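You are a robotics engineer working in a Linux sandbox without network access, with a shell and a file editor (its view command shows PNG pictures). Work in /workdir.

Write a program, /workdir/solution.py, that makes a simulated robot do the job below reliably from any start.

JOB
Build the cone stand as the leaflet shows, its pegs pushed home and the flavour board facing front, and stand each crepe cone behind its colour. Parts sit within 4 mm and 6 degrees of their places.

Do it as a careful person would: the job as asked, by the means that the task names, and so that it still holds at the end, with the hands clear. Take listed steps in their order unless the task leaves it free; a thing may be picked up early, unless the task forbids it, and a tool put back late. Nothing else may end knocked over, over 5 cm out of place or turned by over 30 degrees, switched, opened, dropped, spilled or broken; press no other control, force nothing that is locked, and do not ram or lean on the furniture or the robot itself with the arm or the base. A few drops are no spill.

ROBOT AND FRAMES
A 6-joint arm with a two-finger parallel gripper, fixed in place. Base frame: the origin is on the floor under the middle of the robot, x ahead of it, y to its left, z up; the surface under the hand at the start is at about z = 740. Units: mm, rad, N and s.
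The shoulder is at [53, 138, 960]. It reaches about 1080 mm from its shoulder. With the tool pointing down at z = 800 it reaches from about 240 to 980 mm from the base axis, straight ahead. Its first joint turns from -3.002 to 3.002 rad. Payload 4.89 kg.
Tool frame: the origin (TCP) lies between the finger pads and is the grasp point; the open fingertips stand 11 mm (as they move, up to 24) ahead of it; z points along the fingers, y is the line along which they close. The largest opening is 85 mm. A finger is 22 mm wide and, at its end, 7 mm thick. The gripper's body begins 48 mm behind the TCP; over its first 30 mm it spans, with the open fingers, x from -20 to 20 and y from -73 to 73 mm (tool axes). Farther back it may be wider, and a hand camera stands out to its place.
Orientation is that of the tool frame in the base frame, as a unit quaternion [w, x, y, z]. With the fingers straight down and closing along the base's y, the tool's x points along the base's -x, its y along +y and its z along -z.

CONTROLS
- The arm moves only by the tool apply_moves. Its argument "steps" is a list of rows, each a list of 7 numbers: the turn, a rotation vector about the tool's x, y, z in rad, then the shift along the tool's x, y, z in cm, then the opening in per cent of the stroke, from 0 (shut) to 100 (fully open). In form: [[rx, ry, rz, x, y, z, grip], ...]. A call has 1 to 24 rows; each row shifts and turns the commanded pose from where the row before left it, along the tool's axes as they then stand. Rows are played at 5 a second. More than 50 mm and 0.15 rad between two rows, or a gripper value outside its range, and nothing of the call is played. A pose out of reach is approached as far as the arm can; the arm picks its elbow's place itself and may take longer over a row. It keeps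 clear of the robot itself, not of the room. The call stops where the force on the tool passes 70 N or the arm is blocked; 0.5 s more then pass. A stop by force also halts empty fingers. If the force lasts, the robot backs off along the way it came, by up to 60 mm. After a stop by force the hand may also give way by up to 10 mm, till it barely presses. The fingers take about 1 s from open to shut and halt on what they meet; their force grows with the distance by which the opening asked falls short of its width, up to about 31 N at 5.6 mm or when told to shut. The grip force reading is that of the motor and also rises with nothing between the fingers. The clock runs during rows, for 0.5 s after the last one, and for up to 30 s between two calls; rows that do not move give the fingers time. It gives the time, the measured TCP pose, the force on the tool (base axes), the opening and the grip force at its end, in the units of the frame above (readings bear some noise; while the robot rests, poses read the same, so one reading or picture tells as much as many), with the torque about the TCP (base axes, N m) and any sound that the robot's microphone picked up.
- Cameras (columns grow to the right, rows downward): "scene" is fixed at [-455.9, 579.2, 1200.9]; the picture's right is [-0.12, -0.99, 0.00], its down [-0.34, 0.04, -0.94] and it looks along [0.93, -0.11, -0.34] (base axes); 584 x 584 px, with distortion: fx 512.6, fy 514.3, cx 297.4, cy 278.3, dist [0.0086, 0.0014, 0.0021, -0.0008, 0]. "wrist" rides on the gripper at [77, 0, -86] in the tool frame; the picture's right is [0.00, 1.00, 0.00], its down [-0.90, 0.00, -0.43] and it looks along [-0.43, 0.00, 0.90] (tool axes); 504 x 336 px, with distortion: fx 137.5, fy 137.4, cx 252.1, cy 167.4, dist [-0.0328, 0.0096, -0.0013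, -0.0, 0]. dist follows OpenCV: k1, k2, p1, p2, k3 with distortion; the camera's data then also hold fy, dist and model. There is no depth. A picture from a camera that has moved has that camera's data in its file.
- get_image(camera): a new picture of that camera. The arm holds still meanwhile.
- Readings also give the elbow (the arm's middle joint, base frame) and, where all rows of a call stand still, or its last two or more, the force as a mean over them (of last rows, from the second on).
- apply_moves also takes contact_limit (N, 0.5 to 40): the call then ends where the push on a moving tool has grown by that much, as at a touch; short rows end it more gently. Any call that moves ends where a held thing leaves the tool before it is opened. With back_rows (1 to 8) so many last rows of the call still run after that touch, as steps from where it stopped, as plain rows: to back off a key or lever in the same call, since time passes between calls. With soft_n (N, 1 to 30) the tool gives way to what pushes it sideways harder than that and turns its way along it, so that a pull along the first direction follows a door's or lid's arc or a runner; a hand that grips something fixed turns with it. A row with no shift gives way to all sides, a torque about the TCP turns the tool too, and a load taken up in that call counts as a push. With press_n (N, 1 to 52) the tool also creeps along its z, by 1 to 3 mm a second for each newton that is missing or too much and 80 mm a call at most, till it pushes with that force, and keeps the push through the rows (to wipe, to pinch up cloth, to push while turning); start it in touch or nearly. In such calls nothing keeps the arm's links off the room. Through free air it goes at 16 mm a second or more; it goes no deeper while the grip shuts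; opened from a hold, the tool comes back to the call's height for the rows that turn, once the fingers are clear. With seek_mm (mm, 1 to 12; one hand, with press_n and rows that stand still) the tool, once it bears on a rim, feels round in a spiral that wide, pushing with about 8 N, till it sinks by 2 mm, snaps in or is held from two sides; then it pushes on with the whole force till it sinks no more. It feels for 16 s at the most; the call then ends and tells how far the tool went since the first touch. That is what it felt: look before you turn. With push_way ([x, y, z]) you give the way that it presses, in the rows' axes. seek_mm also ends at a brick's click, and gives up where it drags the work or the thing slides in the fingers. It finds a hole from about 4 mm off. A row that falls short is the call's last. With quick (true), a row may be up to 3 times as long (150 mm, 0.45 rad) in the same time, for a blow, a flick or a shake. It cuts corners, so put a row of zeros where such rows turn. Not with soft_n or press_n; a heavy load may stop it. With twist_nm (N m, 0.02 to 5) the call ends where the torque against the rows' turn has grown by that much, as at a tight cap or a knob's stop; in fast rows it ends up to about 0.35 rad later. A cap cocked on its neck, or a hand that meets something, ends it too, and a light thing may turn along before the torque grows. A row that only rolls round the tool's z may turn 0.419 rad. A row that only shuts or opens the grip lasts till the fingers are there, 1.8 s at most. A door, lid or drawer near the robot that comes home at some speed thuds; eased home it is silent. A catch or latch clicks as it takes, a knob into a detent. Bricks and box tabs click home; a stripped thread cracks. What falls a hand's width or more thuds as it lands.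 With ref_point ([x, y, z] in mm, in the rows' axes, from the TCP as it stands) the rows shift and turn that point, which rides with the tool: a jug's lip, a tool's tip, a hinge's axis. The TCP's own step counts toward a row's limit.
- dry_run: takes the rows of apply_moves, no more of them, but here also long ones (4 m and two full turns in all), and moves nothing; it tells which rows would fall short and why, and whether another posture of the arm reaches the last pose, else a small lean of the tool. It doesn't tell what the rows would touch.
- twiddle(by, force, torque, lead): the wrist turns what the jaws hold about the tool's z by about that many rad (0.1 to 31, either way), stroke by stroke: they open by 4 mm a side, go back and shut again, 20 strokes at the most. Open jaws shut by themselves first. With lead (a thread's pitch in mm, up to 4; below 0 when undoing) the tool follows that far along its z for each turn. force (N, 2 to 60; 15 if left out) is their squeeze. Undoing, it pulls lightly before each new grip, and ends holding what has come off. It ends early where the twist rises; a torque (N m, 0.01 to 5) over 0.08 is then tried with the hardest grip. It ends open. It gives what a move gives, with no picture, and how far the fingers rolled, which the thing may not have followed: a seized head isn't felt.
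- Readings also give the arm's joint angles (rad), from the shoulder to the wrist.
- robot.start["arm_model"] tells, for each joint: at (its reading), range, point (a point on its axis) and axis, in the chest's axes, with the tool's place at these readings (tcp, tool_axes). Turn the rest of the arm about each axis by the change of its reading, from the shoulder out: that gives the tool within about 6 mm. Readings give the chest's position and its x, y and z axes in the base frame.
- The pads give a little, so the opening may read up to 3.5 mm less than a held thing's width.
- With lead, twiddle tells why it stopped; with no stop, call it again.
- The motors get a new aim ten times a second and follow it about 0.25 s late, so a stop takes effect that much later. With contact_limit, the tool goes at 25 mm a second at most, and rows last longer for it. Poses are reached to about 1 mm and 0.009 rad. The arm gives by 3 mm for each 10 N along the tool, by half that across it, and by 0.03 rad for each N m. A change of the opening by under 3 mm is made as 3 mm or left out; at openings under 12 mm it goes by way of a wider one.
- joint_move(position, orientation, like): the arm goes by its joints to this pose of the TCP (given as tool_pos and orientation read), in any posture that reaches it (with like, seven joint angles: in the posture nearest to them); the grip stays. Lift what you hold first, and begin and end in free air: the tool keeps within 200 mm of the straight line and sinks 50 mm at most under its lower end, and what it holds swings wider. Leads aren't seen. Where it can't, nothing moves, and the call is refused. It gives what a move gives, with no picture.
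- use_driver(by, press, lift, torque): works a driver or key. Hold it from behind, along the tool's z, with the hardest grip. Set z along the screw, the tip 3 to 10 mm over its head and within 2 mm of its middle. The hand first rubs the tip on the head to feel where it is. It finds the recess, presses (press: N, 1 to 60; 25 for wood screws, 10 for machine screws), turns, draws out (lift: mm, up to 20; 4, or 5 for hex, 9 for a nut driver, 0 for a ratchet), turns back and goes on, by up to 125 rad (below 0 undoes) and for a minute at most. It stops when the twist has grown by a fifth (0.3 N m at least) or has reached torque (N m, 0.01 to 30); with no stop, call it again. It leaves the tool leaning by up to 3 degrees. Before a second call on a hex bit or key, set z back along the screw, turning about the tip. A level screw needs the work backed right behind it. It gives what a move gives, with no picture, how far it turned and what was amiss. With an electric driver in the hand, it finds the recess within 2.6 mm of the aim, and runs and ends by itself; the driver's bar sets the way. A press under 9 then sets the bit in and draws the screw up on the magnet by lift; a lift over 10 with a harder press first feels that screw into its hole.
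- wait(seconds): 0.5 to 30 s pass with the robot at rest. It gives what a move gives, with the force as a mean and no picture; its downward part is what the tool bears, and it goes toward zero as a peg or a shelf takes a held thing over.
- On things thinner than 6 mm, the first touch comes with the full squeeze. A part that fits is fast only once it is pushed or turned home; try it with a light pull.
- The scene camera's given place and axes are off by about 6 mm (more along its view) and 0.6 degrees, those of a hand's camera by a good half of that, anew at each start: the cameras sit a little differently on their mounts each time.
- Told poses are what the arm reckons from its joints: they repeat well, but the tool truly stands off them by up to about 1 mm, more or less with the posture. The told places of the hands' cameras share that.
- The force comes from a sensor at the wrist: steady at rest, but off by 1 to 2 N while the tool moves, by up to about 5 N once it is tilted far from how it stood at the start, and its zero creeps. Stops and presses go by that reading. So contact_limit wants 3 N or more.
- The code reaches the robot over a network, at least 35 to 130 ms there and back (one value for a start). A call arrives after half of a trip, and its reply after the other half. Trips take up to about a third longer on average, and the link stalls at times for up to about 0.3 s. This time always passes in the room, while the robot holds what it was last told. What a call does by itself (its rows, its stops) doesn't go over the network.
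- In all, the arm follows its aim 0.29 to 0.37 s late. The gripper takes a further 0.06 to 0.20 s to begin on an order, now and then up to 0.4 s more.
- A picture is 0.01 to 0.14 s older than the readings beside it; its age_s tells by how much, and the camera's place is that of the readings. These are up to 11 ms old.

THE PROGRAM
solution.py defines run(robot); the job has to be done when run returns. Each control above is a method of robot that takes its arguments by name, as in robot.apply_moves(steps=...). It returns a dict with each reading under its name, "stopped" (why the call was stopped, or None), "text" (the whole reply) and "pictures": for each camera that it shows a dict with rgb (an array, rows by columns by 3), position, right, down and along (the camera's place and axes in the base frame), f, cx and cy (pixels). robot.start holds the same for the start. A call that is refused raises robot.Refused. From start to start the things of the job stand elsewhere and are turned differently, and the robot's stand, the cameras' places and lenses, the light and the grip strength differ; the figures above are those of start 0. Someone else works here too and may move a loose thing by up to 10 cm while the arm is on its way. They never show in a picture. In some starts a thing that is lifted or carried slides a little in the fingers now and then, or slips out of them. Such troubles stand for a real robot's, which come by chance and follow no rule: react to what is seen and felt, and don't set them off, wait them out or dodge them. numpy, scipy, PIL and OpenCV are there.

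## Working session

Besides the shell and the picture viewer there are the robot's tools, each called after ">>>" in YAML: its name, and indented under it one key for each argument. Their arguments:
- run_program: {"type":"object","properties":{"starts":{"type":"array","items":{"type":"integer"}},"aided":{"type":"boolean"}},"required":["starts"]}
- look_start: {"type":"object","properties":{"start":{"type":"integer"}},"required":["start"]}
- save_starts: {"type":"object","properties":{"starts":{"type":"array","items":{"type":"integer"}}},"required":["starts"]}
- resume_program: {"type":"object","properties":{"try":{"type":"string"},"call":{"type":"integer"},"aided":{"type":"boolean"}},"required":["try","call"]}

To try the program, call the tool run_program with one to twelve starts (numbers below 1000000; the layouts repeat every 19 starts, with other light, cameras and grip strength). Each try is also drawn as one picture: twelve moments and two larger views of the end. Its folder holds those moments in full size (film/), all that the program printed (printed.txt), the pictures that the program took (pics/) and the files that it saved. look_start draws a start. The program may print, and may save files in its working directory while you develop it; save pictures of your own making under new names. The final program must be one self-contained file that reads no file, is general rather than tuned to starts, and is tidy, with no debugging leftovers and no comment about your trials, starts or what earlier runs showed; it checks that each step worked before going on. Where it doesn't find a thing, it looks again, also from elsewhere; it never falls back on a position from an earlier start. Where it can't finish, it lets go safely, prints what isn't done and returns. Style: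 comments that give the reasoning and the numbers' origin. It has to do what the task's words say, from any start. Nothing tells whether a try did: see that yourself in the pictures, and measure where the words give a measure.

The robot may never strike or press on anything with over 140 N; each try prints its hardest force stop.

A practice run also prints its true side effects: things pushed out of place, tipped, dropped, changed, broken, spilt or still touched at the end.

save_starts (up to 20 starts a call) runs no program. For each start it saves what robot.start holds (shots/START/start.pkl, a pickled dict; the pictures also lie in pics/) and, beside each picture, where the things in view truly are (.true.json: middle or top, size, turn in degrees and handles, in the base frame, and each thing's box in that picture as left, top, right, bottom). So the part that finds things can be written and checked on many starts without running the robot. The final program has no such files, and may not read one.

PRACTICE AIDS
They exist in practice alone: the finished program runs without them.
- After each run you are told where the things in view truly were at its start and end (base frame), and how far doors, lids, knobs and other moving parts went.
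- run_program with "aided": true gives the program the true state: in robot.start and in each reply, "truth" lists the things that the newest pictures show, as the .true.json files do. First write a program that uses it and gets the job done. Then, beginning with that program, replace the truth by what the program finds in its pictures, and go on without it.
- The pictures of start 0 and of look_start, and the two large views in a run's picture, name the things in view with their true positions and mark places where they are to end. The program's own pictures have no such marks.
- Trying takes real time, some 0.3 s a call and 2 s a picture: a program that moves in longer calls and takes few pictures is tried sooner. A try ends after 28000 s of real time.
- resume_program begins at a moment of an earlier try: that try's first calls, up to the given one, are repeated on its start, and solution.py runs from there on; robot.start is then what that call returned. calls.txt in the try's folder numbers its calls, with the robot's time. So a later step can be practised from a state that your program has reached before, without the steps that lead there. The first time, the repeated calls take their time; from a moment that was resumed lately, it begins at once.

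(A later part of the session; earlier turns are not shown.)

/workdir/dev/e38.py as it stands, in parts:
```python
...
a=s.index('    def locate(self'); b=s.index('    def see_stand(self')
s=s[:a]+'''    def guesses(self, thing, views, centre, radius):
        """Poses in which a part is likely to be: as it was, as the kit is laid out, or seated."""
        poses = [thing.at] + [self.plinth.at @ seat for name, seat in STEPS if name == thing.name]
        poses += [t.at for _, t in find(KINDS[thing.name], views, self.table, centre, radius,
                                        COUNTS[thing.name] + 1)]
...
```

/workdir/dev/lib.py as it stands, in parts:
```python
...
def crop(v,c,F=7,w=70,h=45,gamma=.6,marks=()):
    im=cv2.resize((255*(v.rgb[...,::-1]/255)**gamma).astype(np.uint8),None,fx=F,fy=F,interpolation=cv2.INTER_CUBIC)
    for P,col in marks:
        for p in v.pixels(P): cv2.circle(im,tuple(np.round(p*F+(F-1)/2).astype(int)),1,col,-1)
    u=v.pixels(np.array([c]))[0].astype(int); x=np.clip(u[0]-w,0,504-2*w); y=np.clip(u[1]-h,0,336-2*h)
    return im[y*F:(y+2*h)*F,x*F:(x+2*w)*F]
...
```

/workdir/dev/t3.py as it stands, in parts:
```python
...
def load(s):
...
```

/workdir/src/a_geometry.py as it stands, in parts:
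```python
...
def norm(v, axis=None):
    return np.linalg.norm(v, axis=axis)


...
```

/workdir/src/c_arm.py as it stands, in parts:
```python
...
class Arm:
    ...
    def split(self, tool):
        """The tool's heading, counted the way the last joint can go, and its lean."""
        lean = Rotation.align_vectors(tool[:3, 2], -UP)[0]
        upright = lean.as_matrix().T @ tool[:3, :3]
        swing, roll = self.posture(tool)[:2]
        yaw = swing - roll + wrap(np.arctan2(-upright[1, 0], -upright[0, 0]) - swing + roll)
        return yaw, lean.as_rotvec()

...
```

View /workdir/runs/052_start1007/film.png

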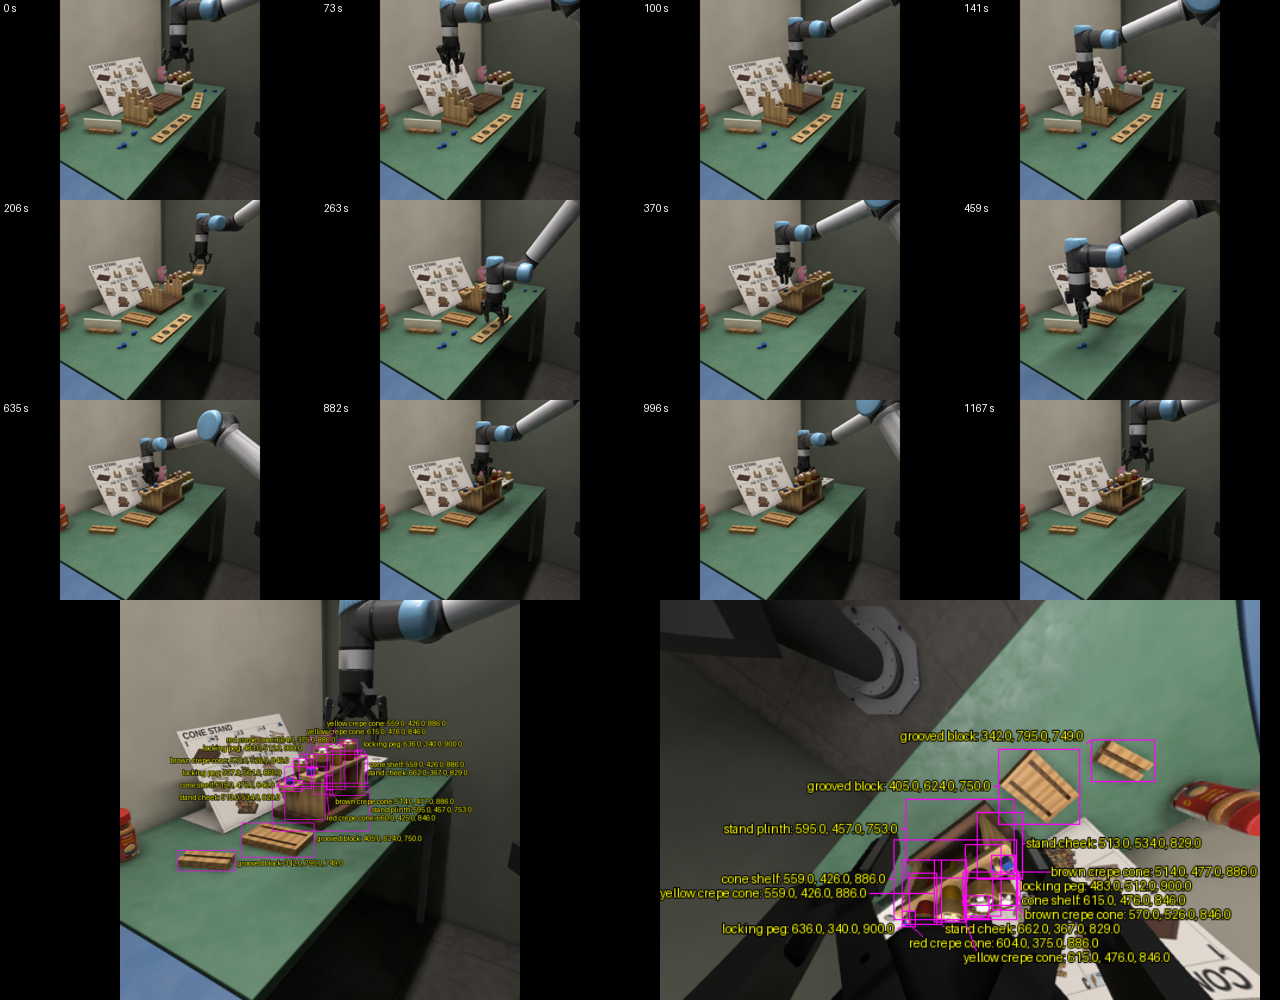

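```bash
cd /workdir; ls runs/052_start1007/pics runs/052_start1002/pics runs/052_start1010/pics; tail -12 runs/052_start1007/calls.txt | cut -c1-200
```

```text
runs/052_start1002/pics:
000_scene.json
000_scene.png
000_wrist.json
000_wrist.png
002_wrist.json
002_wrist.png
005_wrist.json
005_wrist.png
007_wrist.json
007_wrist.png
009_wrist.json
009_wrist.png
012_wrist.json
012_wrist.png
014_wrist.json
014_wrist.png
017_wrist.json
017_wrist.png
020_wrist.json
020_wrist.png
022_wrist.json
022_wrist.png
025_wrist.json
025_wrist.png
027_wrist.json
027_wrist.png
031_wrist.json
031_wrist.png
033_wrist.json
033_wrist.png
039_wrist.json
039_wrist.png
043_wrist.json
043_wrist.png
045_wrist.json
045_wrist.png
063_wrist.json
063_wrist.png
066_wrist.json
066_wrist.png
069_wrist.json
069_wrist.png
075_wrist.json
075_wrist.png
078_wrist.json
078_wrist.png
080_wrist.json
080_wrist.png
097_wrist.json
097_wrist.png
102_wrist.json
102_wrist.png
104_wrist.json
104_wrist.png
110_wrist.json
110_wrist.png
112_wrist.json
112_wrist.png
115_wrist.json
115_wrist.png
117_wrist.json
117_wrist.png
121_wrist.json
121_wrist.png
123_wrist.json
123_wrist.png
125_wrist.json
125_wrist.png
128_wrist.json
128_wrist.png
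131_wrist.json
131_wrist.png
133_wrist.json
133_wrist.png
138_wrist.json
138_wrist.png
142_wrist.json
142_wrist.png
144_wrist.json
144_wrist.png
153_wrist.json
153_wrist.png
156_wrist.json
156_wrist.png
162_wrist.json
162_wrist.png
167_wrist.json
167_wrist.png
170_wrist.json
170_wrist.png
175_wrist.json
175_wrist.png
180_wrist.json
180_wrist.png
182_wrist.json
182_wrist.png
191_wrist.json
191_wrist.png
194_wrist.json
194_wrist.png
200_wrist.json
200_wrist.png
204_wrist.json
204_wrist.png
206_wrist.json
206_wrist.png
211_wrist.json
211_wrist.png
218_wrist.json
218_wrist.png
220_wrist.json
220_wrist.png
234_wrist.json
234_wrist.png
246_wrist.json
246_wrist.png
248_wrist.json
248_wrist.png
253_wrist.json
253_wrist.png
256_wrist.json
256_wrist.png
258_wrist.json
258_wrist.png
272_wrist.json
272_wrist.png
284_wrist.json
284_wrist.png
286_wrist.json
286_wrist.png
291_wrist.json
291_wrist.png
295_wrist.json
295_wrist.png
297_wrist.json
297_wrist.png
310_wrist.json
310_wrist.png
321_wrist.json
321_wrist.png
323_wrist.json
323_wrist.png
329_wrist.json
329_wrist.png
332_wrist.json
332_wrist.png
334_wrist.json
334_wrist.png
347_wrist.json
347_wrist.png
358_wrist.json
358_wrist.png
360_wrist.json
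360_wrist.png
362_wrist.json
362_wrist.png
365_wrist.json
365_wrist.png
367_wrist.json
367_wrist.png
369_wrist.json
369_wrist.png
374_wrist.json
374_wrist.png
380_wrist.json
380_wrist.png
382_wrist.json
382_wrist.png
392_wrist.json
392_wrist.png
394_wrist.json
394_wrist.png
407_wrist.json
407_wrist.png
439_wrist.json
439_wrist.png
441_wrist.json
441_wrist.png
443_wrist.json
443_wrist.png
445_wrist.json
445_wrist.png
447_wrist.json
447_wrist.png
449_wrist.json
449_wrist.png
458_wrist.json
458_wrist.png
463_wrist.json
463_wrist.png
465_wrist.json
465_wrist.png
467_wrist.json
467_wrist.png
472_wrist.json
472_wrist.png
475_wrist.json
475_wrist.png
477_wrist.json
477_wrist.png
488_wrist.json
488_wrist.png
493_wrist.json
493_wrist.png
495_wrist.json
495_wrist.png
497_wrist.json
497_wrist.png
502_wrist.json
502_wrist.png
505_wrist.json
505_wrist.png
507_wrist.json
507_wrist.png
518_wrist.json
518_wrist.png
523_wrist.json
523_wrist.png
525_wrist.json
525_wrist.png
527_wrist.json
527_wrist.png
532_wrist.json
532_wrist.png
535_wrist.json
535_wrist.png
537_wrist.json
537_wrist.png
548_wrist.json
548_wrist.png
552_wrist.json
552_wrist.png
555_wrist.json
555_wrist.png
557_wrist.json
557_wrist.png
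562_wrist.json
562_wrist.png
566_wrist.json
566_wrist.png
568_wrist.json
568_wrist.png
575_wrist.json
575_wrist.png
579_wrist.json
579_wrist.png
581_wrist.json
581_wrist.png
583_wrist.json
583_wrist.png
589_wrist.json
589_wrist.png
593_wrist.json
593_wrist.png
595_wrist.json
595_wrist.png
597_wrist.json
597_wrist.png
599_wrist.json
599_wrist.png
610_wrist.json
610_wrist.png
614_wrist.json
614_wrist.png
616_wrist.json
616_wrist.png
618_wrist.json
618_wrist.png
624_wrist.json
624_wrist.png
628_wrist.json
628_wrist.png
630_wrist.json
630_wrist.png
632_wrist.json
632_wrist.png
634_wrist.json
634_wrist.png

runs/052_start1007/pics:
000_scene.json
000_scene.png
000_wrist.json
000_wrist.png
002_wrist.json
002_wrist.png
005_wrist.json
005_wrist.png
007_wrist.json
007_wrist.png
009_wrist.json
009_wrist.png
012_wrist.json
012_wrist.png
014_wrist.json
014_wrist.png
017_wrist.json
017_wrist.png
020_wrist.json
020_wrist.png
022_wrist.json
022_wrist.png
025_wrist.json
025_wrist.png
027_wrist.json
027_wrist.png
031_wrist.json
031_wrist.png
033_wrist.json
033_wrist.png
039_wrist.json
039_wrist.png
045_wrist.json
045_wrist.png
048_wrist.json
048_wrist.png
066_wrist.json
066_wrist.png
070_wrist.json
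070_wrist.png
072_wrist.json
072_wrist.png
078_wrist.json
078_wrist.png
083_wrist.json
083_wrist.png
086_wrist.json
086_wrist.png
101_wrist.json
101_wrist.png
104_wrist.json
104_wrist.png
107_wrist.json
107_wrist.png
112_wrist.json
112_wrist.png
117_wrist.json
117_wrist.png
120_wrist.json
120_wrist.png
126_wrist.json
126_wrist.png
129_wrist.json
129_wrist.png
135_wrist.json
135_wrist.png
139_wrist.json
139_wrist.png
142_wrist.json
142_wrist.png
147_wrist.json
147_wrist.png
153_wrist.json
153_wrist.png
155_wrist.json
155_wrist.png
164_wrist.json
164_wrist.png
168_wrist.json
168_wrist.png
173_wrist.json
173_wrist.png
178_wrist.json
178_wrist.png
180_wrist.json
180_wrist.png
185_wrist.json
185_wrist.png
190_wrist.json
190_wrist.png
192_wrist.json
192_wrist.png
206_wrist.json
206_wrist.png
218_wrist.json
218_wrist.png
220_wrist.json
220_wrist.png
225_wrist.json
225_wrist.png
229_wrist.json
229_wrist.png
232_wrist.json
232_wrist.png
246_wrist.json
246_wrist.png
258_wrist.json
258_wrist.png
260_wrist.json
260_wrist.png
265_wrist.json
265_wrist.png
268_wrist.json
268_wrist.png
270_wrist.json
270_wrist.png
283_wrist.json
283_wrist.png
295_wrist.json
295_wrist.png
297_wrist.json
297_wrist.png
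302_wrist.json
302_wrist.png
305_wrist.json
305_wrist.png
307_wrist.json
307_wrist.png
320_wrist.json
320_wrist.png
332_wrist.json
332_wrist.png
334_wrist.json
334_wrist.png
336_wrist.json
336_wrist.png
338_wrist.json
338_wrist.png
340_wrist.json
340_wrist.png
342_wrist.json
342_wrist.png
348_wrist.json
348_wrist.png
354_wrist.json
354_wrist.png
356_wrist.json
356_wrist.png
365_wrist.json
365_wrist.png
367_wrist.json
367_wrist.png
379_wrist.json
379_wrist.png
381_wrist.json
381_wrist.png
390_wrist.json
390_wrist.png
392_wrist.json
392_wrist.png
408_wrist.json
408_wrist.png
425_wrist.json
425_wrist.png
427_wrist.json
427_wrist.png
429_wrist.json
429_wrist.png
431_wrist.json
431_wrist.png
433_wrist.json
433_wrist.png
435_wrist.json
435_wrist.png
447_wrist.json
447_wrist.png
451_wrist.json
451_wrist.png
453_wrist.json
453_wrist.png
455_wrist.json
455_wrist.png
460_wrist.json
460_wrist.png
464_wrist.json
464_wrist.png
466_wrist.json
466_wrist.png
479_wrist.json
479_wrist.png
484_wrist.json
484_wrist.png
486_wrist.json
486_wrist.png
488_wrist.json
488_wrist.png
494_wrist.json
494_wrist.png
497_wrist.json
497_wrist.png
499_wrist.json
499_wrist.png
506_wrist.json
506_wrist.png
510_wrist.json
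510_wrist.png
512_wrist.json
512_wrist.png
514_wrist.json
514_wrist.png
520_wrist.json
520_wrist.png
523_wrist.json
523_wrist.png
525_wrist.json
525_wrist.png
536_wrist.json
536_wrist.png
542_wrist.json
542_wrist.png
544_wrist.json
544_wrist.png
546_wrist.json
546_wrist.png
552_wrist.json
552_wrist.png
556_wrist.json
556_wrist.png
558_wrist.json
558_wrist.png
565_wrist.json
565_wrist.png
572_wrist.json
572_wrist.png
574_wrist.json
574_wrist.png
576_wrist.json
576_wrist.png
582_wrist.json
582_wrist.png
586_wrist.json
586_wrist.png
588_wrist.json
588_wrist.png
590_wrist.json
590_wrist.png
592_wrist.json
592_wrist.png
596_wrist.json
596_wrist.png
598_wrist.json
598_wrist.png
600_wrist.json
600_wrist.png
602_wrist.json
602_wrist.png
604_wrist.json
604_wrist.png
608_wrist.json
608_wrist.png
610_wrist.json
610_wrist.png
612_wrist.json
612_wrist.png
614_wrist.json
614_wrist.png
617_wrist.json
617_wrist.png
619_wrist.json
619_wrist.png
628_wrist.json
628_wrist.png
632_wrist.json
632_wrist.png
634_wrist.json
634_wrist.png
637_wrist.json
637_wrist.png
639_wrist.json
639_wrist.png
644_wrist.json
644_wrist.png
647_wrist.json
647_wrist.png
649_wrist.json
649_wrist.png
651_wrist.json
651_wrist.png
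653_wrist.json
653_wrist.png

runs/052_start1010/pics:
000_scene.json
000_scene.png
000_wrist.json
000_wrist.png
002_wrist.json
002_wrist.png
005_wrist.json
005_wrist.png
007_wrist.json
007_wrist.png
009_wrist.json
009_wrist.png
012_wrist.json
012_wrist.png
015_wrist.json
015_wrist.png
017_wrist.json
017_wrist.png
020_wrist.json
020_wrist.png
022_wrist.json
022_wrist.png
025_wrist.json
025_wrist.png
027_wrist.json
027_wrist.png
031_wrist.json
031_wrist.png
033_wrist.json
033_wrist.png
040_wrist.json
040_wrist.png
045_wrist.json
045_wrist.png
047_wrist.json
047_wrist.png
060_wrist.json
060_wrist.png
062_wrist.json
062_wrist.png
064_wrist.json
064_wrist.png
067_wrist.json
067_wrist.png
083_wrist.json
083_wrist.png
086_wrist.json
086_wrist.png
089_wrist.json
089_wrist.png
094_wrist.json
094_wrist.png
099_wrist.json
099_wrist.png
102_wrist.json
102_wrist.png
113_wrist.json
113_wrist.png
115_wrist.json
115_wrist.png
132_wrist.json
132_wrist.png
136_wrist.json
136_wrist.png
139_wrist.json
139_wrist.png
144_wrist.json
144_wrist.png
149_wrist.json
149_wrist.png
152_wrist.json
152_wrist.png
161_wrist.json
161_wrist.png
164_wrist.json
164_wrist.png
170_wrist.json
170_wrist.png
174_wrist.json
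174_wrist.png
176_wrist.json
176_wrist.png
182_wrist.json
182_wrist.png
185_wrist.json
185_wrist.png
188_wrist.json
188_wrist.png
197_wrist.json
197_wrist.png
200_wrist.json
200_wrist.png
206_wrist.json
206_wrist.png
210_wrist.json
210_wrist.png
212_wrist.json
212_wrist.png
218_wrist.json
218_wrist.png
222_wrist.json
222_wrist.png
224_wrist.json
224_wrist.png
238_wrist.json
238_wrist.png
251_wrist.json
251_wrist.png
253_wrist.json
253_wrist.png
258_wrist.json
258_wrist.png
262_wrist.json
262_wrist.png
272_wrist.json
272_wrist.png
274_wrist.json
274_wrist.png
276_wrist.json
276_wrist.png
278_wrist.json
278_wrist.png
283_wrist.json
283_wrist.png
287_wrist.json
287_wrist.png
291_wrist.json
291_wrist.png
293_wrist.json
293_wrist.png
296_wrist.json
296_wrist.png
298_wrist.json
298_wrist.png
303_wrist.json
303_wrist.png
307_wrist.json
307_wrist.png
309_wrist.json
309_wrist.png
323_wrist.json
323_wrist.png
335_wrist.json
335_wrist.png
337_wrist.json
337_wrist.png
342_wrist.json
342_wrist.png
347_wrist.json
347_wrist.png
349_wrist.json
349_wrist.png
357_wrist.json
357_wrist.png
368_wrist.json
368_wrist.png
370_wrist.json
370_wrist.png
375_wrist.json
375_wrist.png
381_wrist.json
381_wrist.png
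383_wrist.json
383_wrist.png
395_wrist.json
395_wrist.png
407_wrist.json
407_wrist.png
409_wrist.json
409_wrist.png
411_wrist.json
411_wrist.png
413_wrist.json
413_wrist.png
415_wrist.json
415_wrist.png
417_wrist.json
417_wrist.png
422_wrist.json
422_wrist.png
426_wrist.json
426_wrist.png
428_wrist.json
428_wrist.png
437_wrist.json
437_wrist.png
439_wrist.json
439_wrist.png
450_wrist.json
450_wrist.png
452_wrist.json
452_wrist.png
462_wrist.json
462_wrist.png
464_wrist.json
464_wrist.png
479_wrist.json
479_wrist.png
481_wrist.json
481_wrist.png
491_wrist.json
491_wrist.png
493_wrist.json
493_wrist.png
512_wrist.json
512_wrist.png
514_wrist.json
514_wrist.png
524_wrist.json
524_wrist.png
526_wrist.json
526_wrist.png
542_wrist.json
542_wrist.png
560_wrist.json
560_wrist.png
562_wrist.json
562_wrist.png
564_wrist.json
564_wrist.png
566_wrist.json
566_wrist.png
568_wrist.json
568_wrist.png
570_wrist.json
570_wrist.png
582_wrist.json
582_wrist.png
586_wrist.json
586_wrist.png
588_wrist.json
588_wrist.png
590_wrist.json
590_wrist.png
595_wrist.json
595_wrist.png
598_wrist.json
598_wrist.png
600_wrist.json
600_wrist.png
612_wrist.json
612_wrist.png
617_wrist.json
617_wrist.png
619_wrist.json
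619_wrist.png
621_wrist.json
621_wrist.png
626_wrist.json
626_wrist.png
629_wrist.json
629_wrist.png
631_wrist.json
631_wrist.png
640_wrist.json
640_wrist.png
647_wrist.json
647_wrist.png
649_wrist.json
649_wrist.png
651_wrist.json
651_wrist.png
656_wrist.json
656_wrist.png
659_wrist.json
659_wrist.png
661_wrist.json
661_wrist.png
670_wrist.json
670_wrist.png
676_wrist.json
676_wrist.png
678_wrist.json
678_wrist.png
681_wrist.json
681_wrist.png
686_wrist.json
686_wrist.png
690_wrist.json
690_wrist.png
692_wrist.json
692_wrist.png
701_wrist.json
701_wrist.png
708_wrist.json
708_wrist.png
710_wrist.json
710_wrist.png
712_wrist.json
712_wrist.png
718_wrist.json
718_wrist.png
723_wrist.json
723_wrist.png
725_wrist.json
725_wrist.png
734_wrist.json
734_wrist.png
738_wrist.json
738_wrist.png
740_wrist.json
740_wrist.png
742_wrist.json
742_wrist.png
747_wrist.json
747_wrist.png
750_wrist.json
750_wrist.png
752_wrist.json
752_wrist.png
754_wrist.json
754_wrist.png
757_wrist.json
757_wrist.png
592 1143.1 s get_image
593 1144.7 s apply_moves
594 1146.2 s apply_moves
595 1146.2 s get_image
596 1149.8 s apply_moves
597 1149.8 s get_image
598 1153.3 s apply_moves
599 1153.4 s get_image
600 1156.9 s apply_moves
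601 1157.0 s get_image
602 1166.1 s apply_moves
603 1167.0 s apply_moves
```

```bash
cd /workdir && cat > dev/last4.py <<'EOF'
import sys, glob, json, numpy as np
from PIL import Image, ImageDraw
rows=[]
for run in sys.argv[1:]:
    run,c=run.split('@'); c=np.array([*map(float,c.split(',')),840.])
    ims=[]
    for f in sorted(glob.glob(f'runs/{run}/pics/*_wrist.png'))[-4:]:
        j=json.load(open(f[:-3]+'json')); d=c-np.array(j['position'])
        z=d@j['along']; u=j['cx']+j['f']*(d@j['right'])/z; v=j['cy']+j['f']*(d@j['down'])/z
        im=Image.open(f).crop((int(u-90),int(v-75),int(u+90),int(v+75))).resize((378,315),Image.LANCZOS)
        ImageDraw.Draw(im).text((3,3),run[-4:],fill='yellow'); ims.append(np.array(im.convert('RGB')))
    rows.append(np.hstack(ims))
Image.fromarray(np.vstack(rows)).save('v/a.png')
EOF
python3 dev/last4.py 052_start1002@535,371 052_start1007@595,457 052_start1010@518,368
```

```text
(no output)
```

View /workdir/v/a.png

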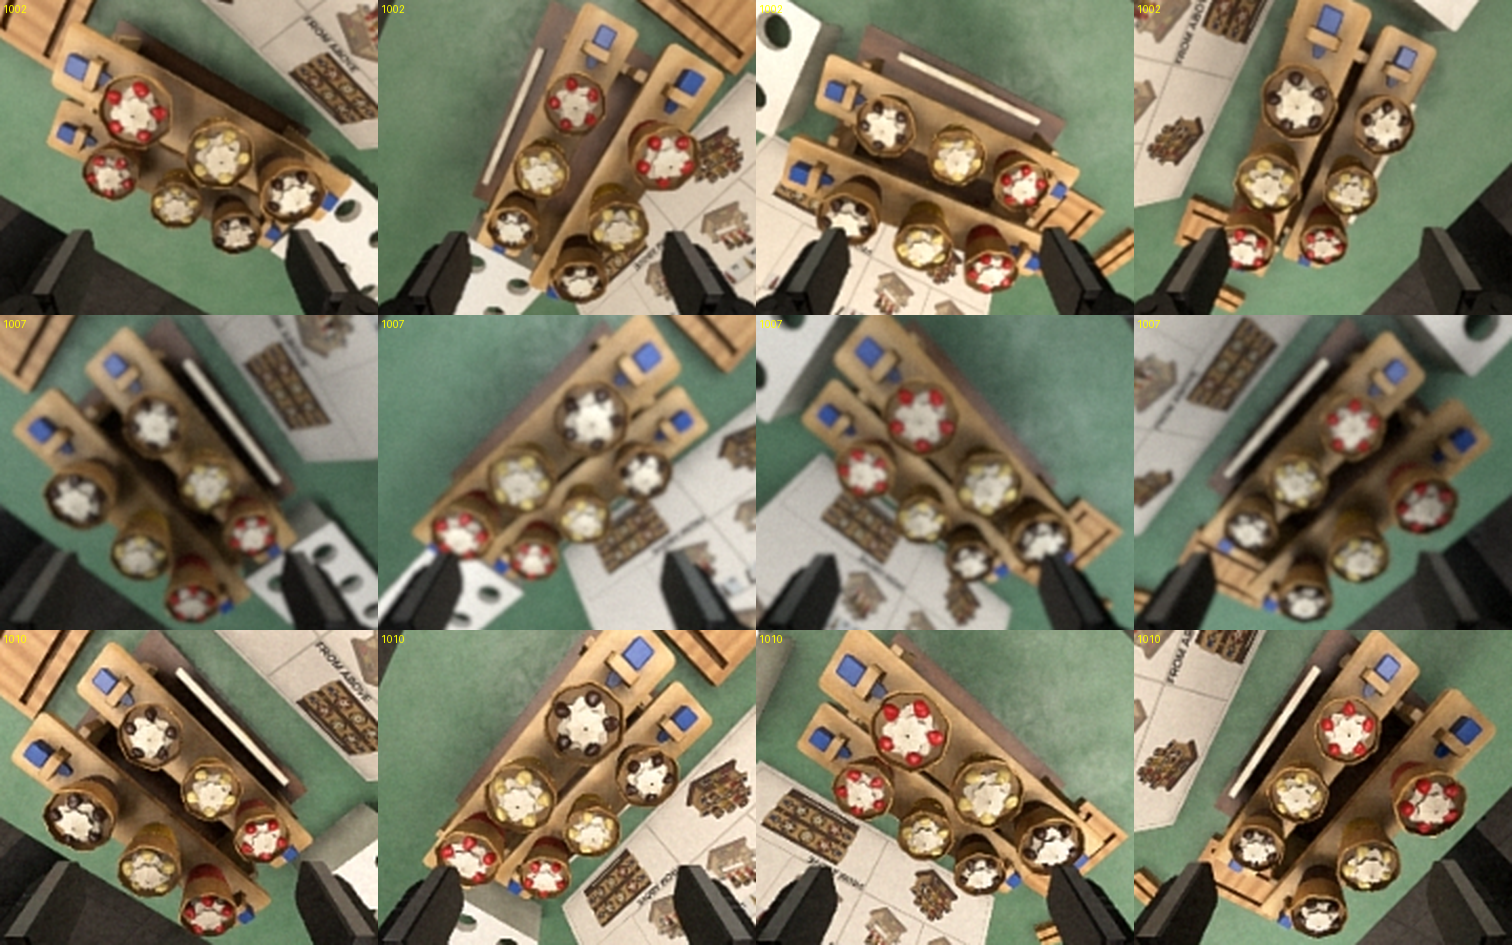

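```bash
cd /workdir && cat > dev/t052.txt <<'EOF'
1000 P607,523,753,-48 k540,613,829,-48 k690,447,829,-48 s588,506,846,132 p566,640,900,132 p720,469,900,-48 r597,606,886 y588,506,846 b688,505,886 s643,555,886,132 p510,591,860,132 p665,419,860,-48 r542,556,846 y643,555,886 b633,455,846 f551,472,777,-48
1001 P548,388,753,-44 k473,472,829,-44 k636,318,829,-43 s528,368,846,136 p497,501,900,136 p663,342,900,-43 r530,468,886 y528,368,846 b578,321,846 s579,421,886,136 p444,448,860,136 p613,288,860,-44 r479,415,846 y579,421,886 b629,375,886 f496,333,777,-44
1002 P535,371,753,-35 k450,444,829,-35 k633,315,829,-35 s562,409,886,145 p426,415,860,145 r507,449,886 y520,348,846 b576,309,846 s520,348,846,145 p468,475,900,145 r465,387,846 y562,409,886 b618,370,886 f492,309,777,-35
1003 P463,461,753,-50 k399,554,829,-50 k542,382,829,-50 s442,444,846,130 p425,580,900,130 p517,356,860,-50 r455,544,886 y442,444,846 b542,439,886 s499,492,886,130 p368,532,860,130 p573,403,900,-51 r398,497,846 y499,492,886 b485,392,846 f404,413,777,-50
1004 P635,509,753,-42 k559,592,829,-42 k724,441,829,-42 s667,544,886,-42 p582,622,900,138 p752,466,900,-42 r617,590,886 y617,489,846 b667,443,846 s617,489,846,138 p532,567,860,138 p702,412,860,-42 r567,535,846 y667,544,886 b717,498,886 f585,453,777,-42
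1005 P610,559,753,-55 k554,656,829,-55 k682,472,829,-55 s648,585,886,-55 p522,637,860,125 p654,448,860,-55 r609,640,886 y588,543,846 b627,487,846 s588,543,846,-55 p583,679,900,125 p714,490,900,-56 r549,599,846 y648,585,886 b687,529,886 f548,516,777,-55
1006 P531,461,753,-50 k467,553,829,-50 k610,381,829,-50 s510,443,846,130 p493,579,900,130 p641,402,900,-52 r523,542,886 y510,443,846 b553,391,846 s567,490,886,130 p436,532,860,130 p584,354,860,-50 r466,495,846 y567,490,886 b610,438,886 f473,412,777,-50
1007 P595,457,753,132 k662,367,829,132 k513,534,829,132 s559,426,886,-49 p483,512,900,132 p636,340,900,-48 r604,375,886 y615,476,846 b514,477,886 s615,476,846,-48 p537,561,860,132 r660,425,846 y559,426,886 b570,526,846
1008 P620,494,753,-45 k547,579,829,-45 k707,422,829,-44 s601,474,846,-44 p571,607,900,135 p683,393,860,-45 r604,574,886 y601,474,846 b649,426,846 s652,526,886,136 p518,555,860,136 p735,446,900,-45 r552,521,846 y652,526,886 b701,479,886 f567,439,777,-44
1009 P571,527,753,-43 k496,611,829,-43 k660,459,829,-43 s604,562,886,137 p519,640,900,137 p689,484,900,-43 r554,608,886 y554,508,846 b604,462,846 s554,508,846,-43 p469,586,860,137 p639,429,860,-43 r504,554,846 y604,562,886 b654,516,886 f519,472,777,-43
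1010 P518,368,753,131 k584,277,829,131 k437,447,829,131 s539,387,846,131 p407,426,900,130 p558,251,900,-49 r527,287,886 y539,387,846 b438,390,886 s483,339,886,-49 p463,474,860,131 r583,335,846 y483,339,886 b495,438,846
1011 P530,400,753,-40 k450,479,829,-39 k622,336,829,-39 s513,378,846,141 p471,509,900,141 p648,362,900,-39 r507,479,886 y513,378,846 b565,335,846 s559,435,886,-40 p424,452,860,141 p602,305,860,-39 r460,421,846 y559,435,886 b612,392,886 f482,342,777,-40
EOF
cat > dev/meas.py <<'EOF'
import sys, numpy as np
S={'k':[(x,10,829,0,360) for x in(-112,112)],'s':[(0,-27,846,0,180),(0,47,886,0,180)],
'p':[(s*114,y,z,0 if s>0 else 180,360) for s in(-1,1) for y,z in((-27,860),(47,900))],'f':[(0,-76,777,0,360)]}
for c,x in zip('ryb',(-68,0,68)): S[c]=[(x,-27,846,0,0),(x,47,886,0,0)]
for l in open(sys.argv[1]):
    n,P,*T=l.split(); P=np.array(eval(P[1:]),float); a=np.radians(P[3]); R=np.array([[np.cos(a),np.sin(a)],[-np.sin(a),np.cos(a)]])
    w={};t=0;pg=0
    for e in T:
        v=np.array(eval(e[1:]),float); q=np.r_[R@(v[:2]-P[:2]),v[2]]
        s=min(S[e[0]],key=lambda s:np.linalg.norm(q-s[:3])); k='cone' if e[0] in 'ryb' else e[0]
        w[k]=max(w.get(k,0),np.linalg.norm(q-s[:3]))
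        if s[4]: t=max(t,abs((v[3]-P[3]-s[3]+s[4]/2)%s[4]-s[4]/2))
    print(n,len(T),'parts; worst mm',{k:round(float(v),1) for k,v in w.items()},'worst deg',t)
EOF
python3 dev/meas.py dev/t052.txt
cat > dev/story.py <<'EOF'
import sys, glob, json, numpy as np
for f in sorted(glob.glob(f'runs/{sys.argv[1]}/pics/*_wrist.json'))[int(sys.argv[2]):int(sys.argv[3])]:
    j=json.load(open(f)); print(f.split('/')[-1][:3], np.round(j['position']).astype(int), end=' | ')
EOF
cat runs/052_start1006/pics/031_wrist.json | head -c 900
```

```text
1000 15 parts; worst mm {'k': 0.8, 's': 1.5, 'p': 2.2, 'cone': 1.5, 'f': 0.5} worst deg 0
1001 15 parts; worst mm {'k': 1.7, 's': 1.8, 'p': 3.2, 'cone': 2.0, 'f': 0.9} worst deg 1.0
1002 13 parts; worst mm {'k': 1.2, 's': 1.0, 'p': 0.7, 'cone': 1.5, 'f': 0.6} worst deg 0
1003 15 parts; worst mm {'k': 0.8, 's': 0.8, 'p': 1.6, 'cone': 1.4, 'f': 1.2} worst deg 1.0
1004 15 parts; worst mm {'k': 1.0, 's': 0.6, 'p': 1.8, 'cone': 1.2, 'f': 1.0} worst deg 0
1005 15 parts; worst mm {'k': 1.1, 's': 1.1, 'p': 2.6, 'cone': 1.7, 'f': 0.6} worst deg 1.0
1006 15 parts; worst mm {'k': 0.9, 's': 1.2, 'p': 2.4, 'cone': 1.3, 'f': 0.3} worst deg 2.0
1007 13 parts; worst mm {'k': 0.6, 's': 1.2, 'p': 2.2, 'cone': 1.6} worst deg 1.0
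1008 15 parts; worst mm {'k': 1.5, 's': 1.7, 'p': 2.4, 'cone': 2.2, 'f': 1.5} worst deg 1.0
1009 15 parts; worst mm {'k': 1.1, 's': 1.6, 'p': 3.1, 'cone': 2.0, 'f': 0.6} worst deg 0
1010 13 parts; worst mm {'k': 1.0, 's': 1.9, 'p': 2.9, 'cone': 1.9} worst deg 1.0
1011 15 parts; worst mm {'k': 0.9, 's': 1.6, 'p': 2.3, 'cone': 2.1, 'f': 0.9} worst deg 1.0cat: runs/052_start1006/pics/031_wrist.json: No such file or directory
```

```bash
cd /workdir && grep -h pinched runs/051*/trace.txt | awk '{print $2,$3,$4}' | tr '\n' ';'; echo; sed -n 1,40p dev/lib.py; python3 - <<'EOF'
import pickle,glob,numpy as np
L=pickle.load(open('/workdir/runs/051_start315/log.pkl','rb')); print(L.keys())
T=L['views'][-1][2]; print([t for t in T if 'peg' in t['name']][:1]); print([t for t in T if 'cheek' in t['name']][:1])
EOF
```

```text
0 25.60 43.70;0 25.60 43.40;0 25.60 43.80;0 25.60 43.70;0 25.50 28.80;0 25.80 29.10;0 25.80 29.00;10.69 25.80 28.70;0 26.00 26.50;0 25.50 27.00;1.75 26.00 26.50;0 26.00 27.00;0 26.00 35.90;0 26.00 36.00;0 25.50 36.00;9.30 26.00 35.40;0.44 25.90 23.90;0.17 25.90 23.50;0 25.90 23.90;0 25.90 24.10;8.75 26.00 26.90;0 26.00 27.30;0 26.00 26.30;0.67 26.00 27.20;0 25.50 45.10;0.086 25.50 44.50;0.42 25.50 44.60;0.12 25.50 44.20;0.005 25.50 43.00;0 25.50 42.70;7.53 25.50 42.70;0 25.50 42.50;5.07 25.50 40.50;0 25.50 39.80;9.74 25.50 39.50;0.037 25.50 39.80;0 25.50 42.50;0 25.50 41.80;0 25.50 41.40;0 25.50 41.50;0.45 26.00 20.40;0 26.00 20.10;0.71 26.00 19.60;0.12 26.00 19.60;0 25.80 25.80;8.84 25.80 25.70;7.29 25.80 25.50;0 25.80 25.80;
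import pickle, time, glob, sys
def trace(*a): print(*a)
for f in sorted(glob.glob('/workdir/src/*.py')): exec(compile(open(f).read(),f,'exec'))
np.set_printoptions(suppress=True,precision=2,linewidth=200)
def truth_of(L):
    tr={}
    for l in L:
        for t in l[2]['truth']: tr[t['name'],tuple(t['centre'])]=t
    return list(tr.values())
def draw(view,things,f=3,others=None,gamma=1):
    im=cv2.resize((255*(view.rgb[...,::-1]/255)**gamma).astype(np.uint8),None,fx=f,fy=f,interpolation=cv2.INTER_CUBIC)
    for t in things:
        m=match(view,t,others or things,1.5)
        if m:
            for p in view.pixels(put(t.at,m[0])): cv2.circle(im,tuple(np.round((p*f+(f-1)/2)*8).astype(int)),7,(255,0,255),-1,8,3)
    return im
SH={'plinth':PLINTH,'cheek':CHEEK,'shelf':SHELF,'peg':PEG,'board':BOARD,'cone':CONE,'rack':RACK,'holder':HOLDER,'tray':TRAY,'leaflet':LEAFLET}
class Log:
    def __init__(s,run):
        s.d=pickle.load(open(sorted(glob.glob(f'/workdir/runs/{run}*/log.pkl'),key=len)[0],'rb')); s.m=Mount(); s.m.__dict__.update(s.d['mount']); s.fits=s.d['fits']
    def view(s,i):
        p,r,_=s.d['views'][i]; v=View(p,r,s.m); v.index=i; return v
    def things(s,snap): return [Thing(n,SH[n],a,k) for n,a,k in snap]
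    def of(s,i): return [f for f in s.fits if f['views']==[i]]
    def show(s,i,f=2,gamma=.7,last=2):
        v=s.view(i); fs=s.of(i)
        if not fs: return draw(v,[],f,gamma=gamma)
        th=[]
        if any(x['frame'] is not None for x in fs) or fs[0]['end'][0][0]=='plinth':
            for x in fs: th+=s.things(x['end'])
        else: th=s.things(max(fs,key=lambda x:x['q'])['end'])
        im=draw(v,th,f,th+s.things(fs[-1]['others']),gamma); cv2.putText(im,str(i),(5,25),0,1,(0,255,255),2); return im
def sheet(ims,cols=2,name='a'):
    ims=list(ims)
    while len(ims)%cols: ims.append(ims[0]*0)
    cv2.imwrite(f'/workdir/v/{name}.png',np.vstack([np.hstack(ims[i:i+cols]) for i in range(0,len(ims),cols)]))
def crop(v,c,F=7,w=70,h=45,gamma=.6,marks=()):
    im=cv2.resize((255*(v.rgb[...,::-1]/255)**gamma).astype(np.uint8),None,fx=F,fy=F,interpolation=cv2.INTER_CUBIC)
    for P,col in marks:
        for p in v.pixels(P): cv2.circle(im,tuple(np.round(p*F+(F-1)/2).astype(int)),1,col,-1)
dict_keys(['views', 'fits', 'points', 'text', 'mount'])
[{'name': 'locking peg', 'centre': [522.0, 692.0, 900.0], 'size': [37.0, 16.0, 17.0], 'yaw': 138.0, 'tilt': 0, 'foot_top_z': [892.0, 909.0]}]
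[{'name': 'stand cheek', 'centre': [499.0, 662.0, 829.0], 'size': [9.0, 140.0, 162.0], 'yaw': -42.0, 'tilt': 0, 'foot_top_z': [748.0, 910.0]}]
```

```bash
cd /workdir && grep -h gripped runs/051*/trace.txt | awk '{printf "%d %s\n", $2+.5, $2}' | sort -n | awk '{a[$1]=a[$1]" "$2} END{for(k in a) print k": "a[k]}' | sort -n | cut -c1-200 | head -12; python3 - <<'EOF'
import pickle,glob,numpy as np
for f in sorted(glob.glob('/workdir/runs/051_*/log.pkl')):
    L=pickle.load(open(f,'rb')); V=L['views']
    T=[]
    for v in V[-4:]: T+=[t for t in v[2] or [] if all(np.linalg.norm(np.subtract(t['centre'],u['centre']))>5 or t['name']!=u['name'] for u in T)]
    K=np.array([t['centre'] for t in T if 'cheek' in t['name']]); P=np.array([t['centre'] for t in T if 'peg' in t['name']])
    u=K[1]-K[0]; d=np.linalg.norm(u); u/=d
    x=(P-K.mean(0))@u
    print(f[-12:-8],'cheeks',round(d,1),'front',np.round(sorted(x[P[:,2]<880]),1),'back',np.round(sorted(x[P[:,2]>880]),1))
EOF
```

```text
8:  7.90 8.00 8.00 8.00 8.00 8.10 8.10 8.10 8.10 8.10 8.20 8.20 8.20
16:  15.80 15.80 15.80 15.80 15.90 15.90 15.90 15.90 15.90 15.90 15.90 15.90 16.00 16.00 16.00 16.00 16.00 16.00 16.00 16.00 16.00 16.00 16.00 16.00 16.00 16.00 16.00 16.00 16.00 16.00 16.00 16.00 16.
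17:  16.60 16.70 16.80 16.80 17.20 17.30 17.30 17.30
26:  25.80 25.80 25.80 25.80 25.80 25.80 25.90 25.90 25.90 25.90 25.90 25.90 26.00 26.00 26.00 26.00 26.00 26.00 26.00 26.00 26.00 26.00 26.00 26.00
49:  48.80 48.80 48.90 49.00 49.00 49.10 49.10 49.10 49.10 49.10 49.10 49.20 49.20 49.20 49.20 49.20 49.20 49.20 49.20 49.20 49.20 49.20 49.20 49.20 49.20 49.20 49.20 49.20 49.20 49.20 49.20 49.20 49.
50:  49.50 49.60 49.60 49.60 49.60 49.60 49.60 49.60 49.60 49.60 49.60 49.60 49.60 49.60 49.60 49.60 49.60 49.60 49.60 49.70 49.70 49.70 49.70 49.70 49.70 49.70
56:  55.90 55.90 55.90 55.90 55.90 55.90 55.90 55.90 56.00 56.00 56.00 56.00 56.00 56.00 56.00 56.00 56.10 56.10 56.10 56.10 56.10 56.10 56.20 56.20
t305 cheeks 224.2 front [-115.   115.5] back [-115.5  115. ]
t310 cheeks 223.7 front [-115.5  116.2] back [-115.6  116.1]
t311 cheeks 224.2 front [-116.4  115.5] back [-115.5  115.7]
t312 cheeks 224.1 front [-115.8  116.1] back [-115.5  115.6]
t313 cheeks 223.8 front [-115.4  115.6] back [-115.1  114.6]
t314 cheeks 223.1 front [-114.3  116.7] back [-114.4  115.8]
t315 cheeks 223.7 front [-115.5  115.9] back [-115.1  115.6]
t316 cheeks 223.7 front [-115.7  115.1] back [-115.2  114.9]
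t317 cheeks 223.5 front [-115.5  115.8] back [-115.1  116.2]
t318 cheeks 224.1 front [-115.8  116.1] back [-114.7  116.6]
t319 cheeks 223.6 front [-115.   116.4] back [-115.   114.3]
t320 cheeks 223.0 front [-116.1  116.1] back [-115.4  115.4]
```

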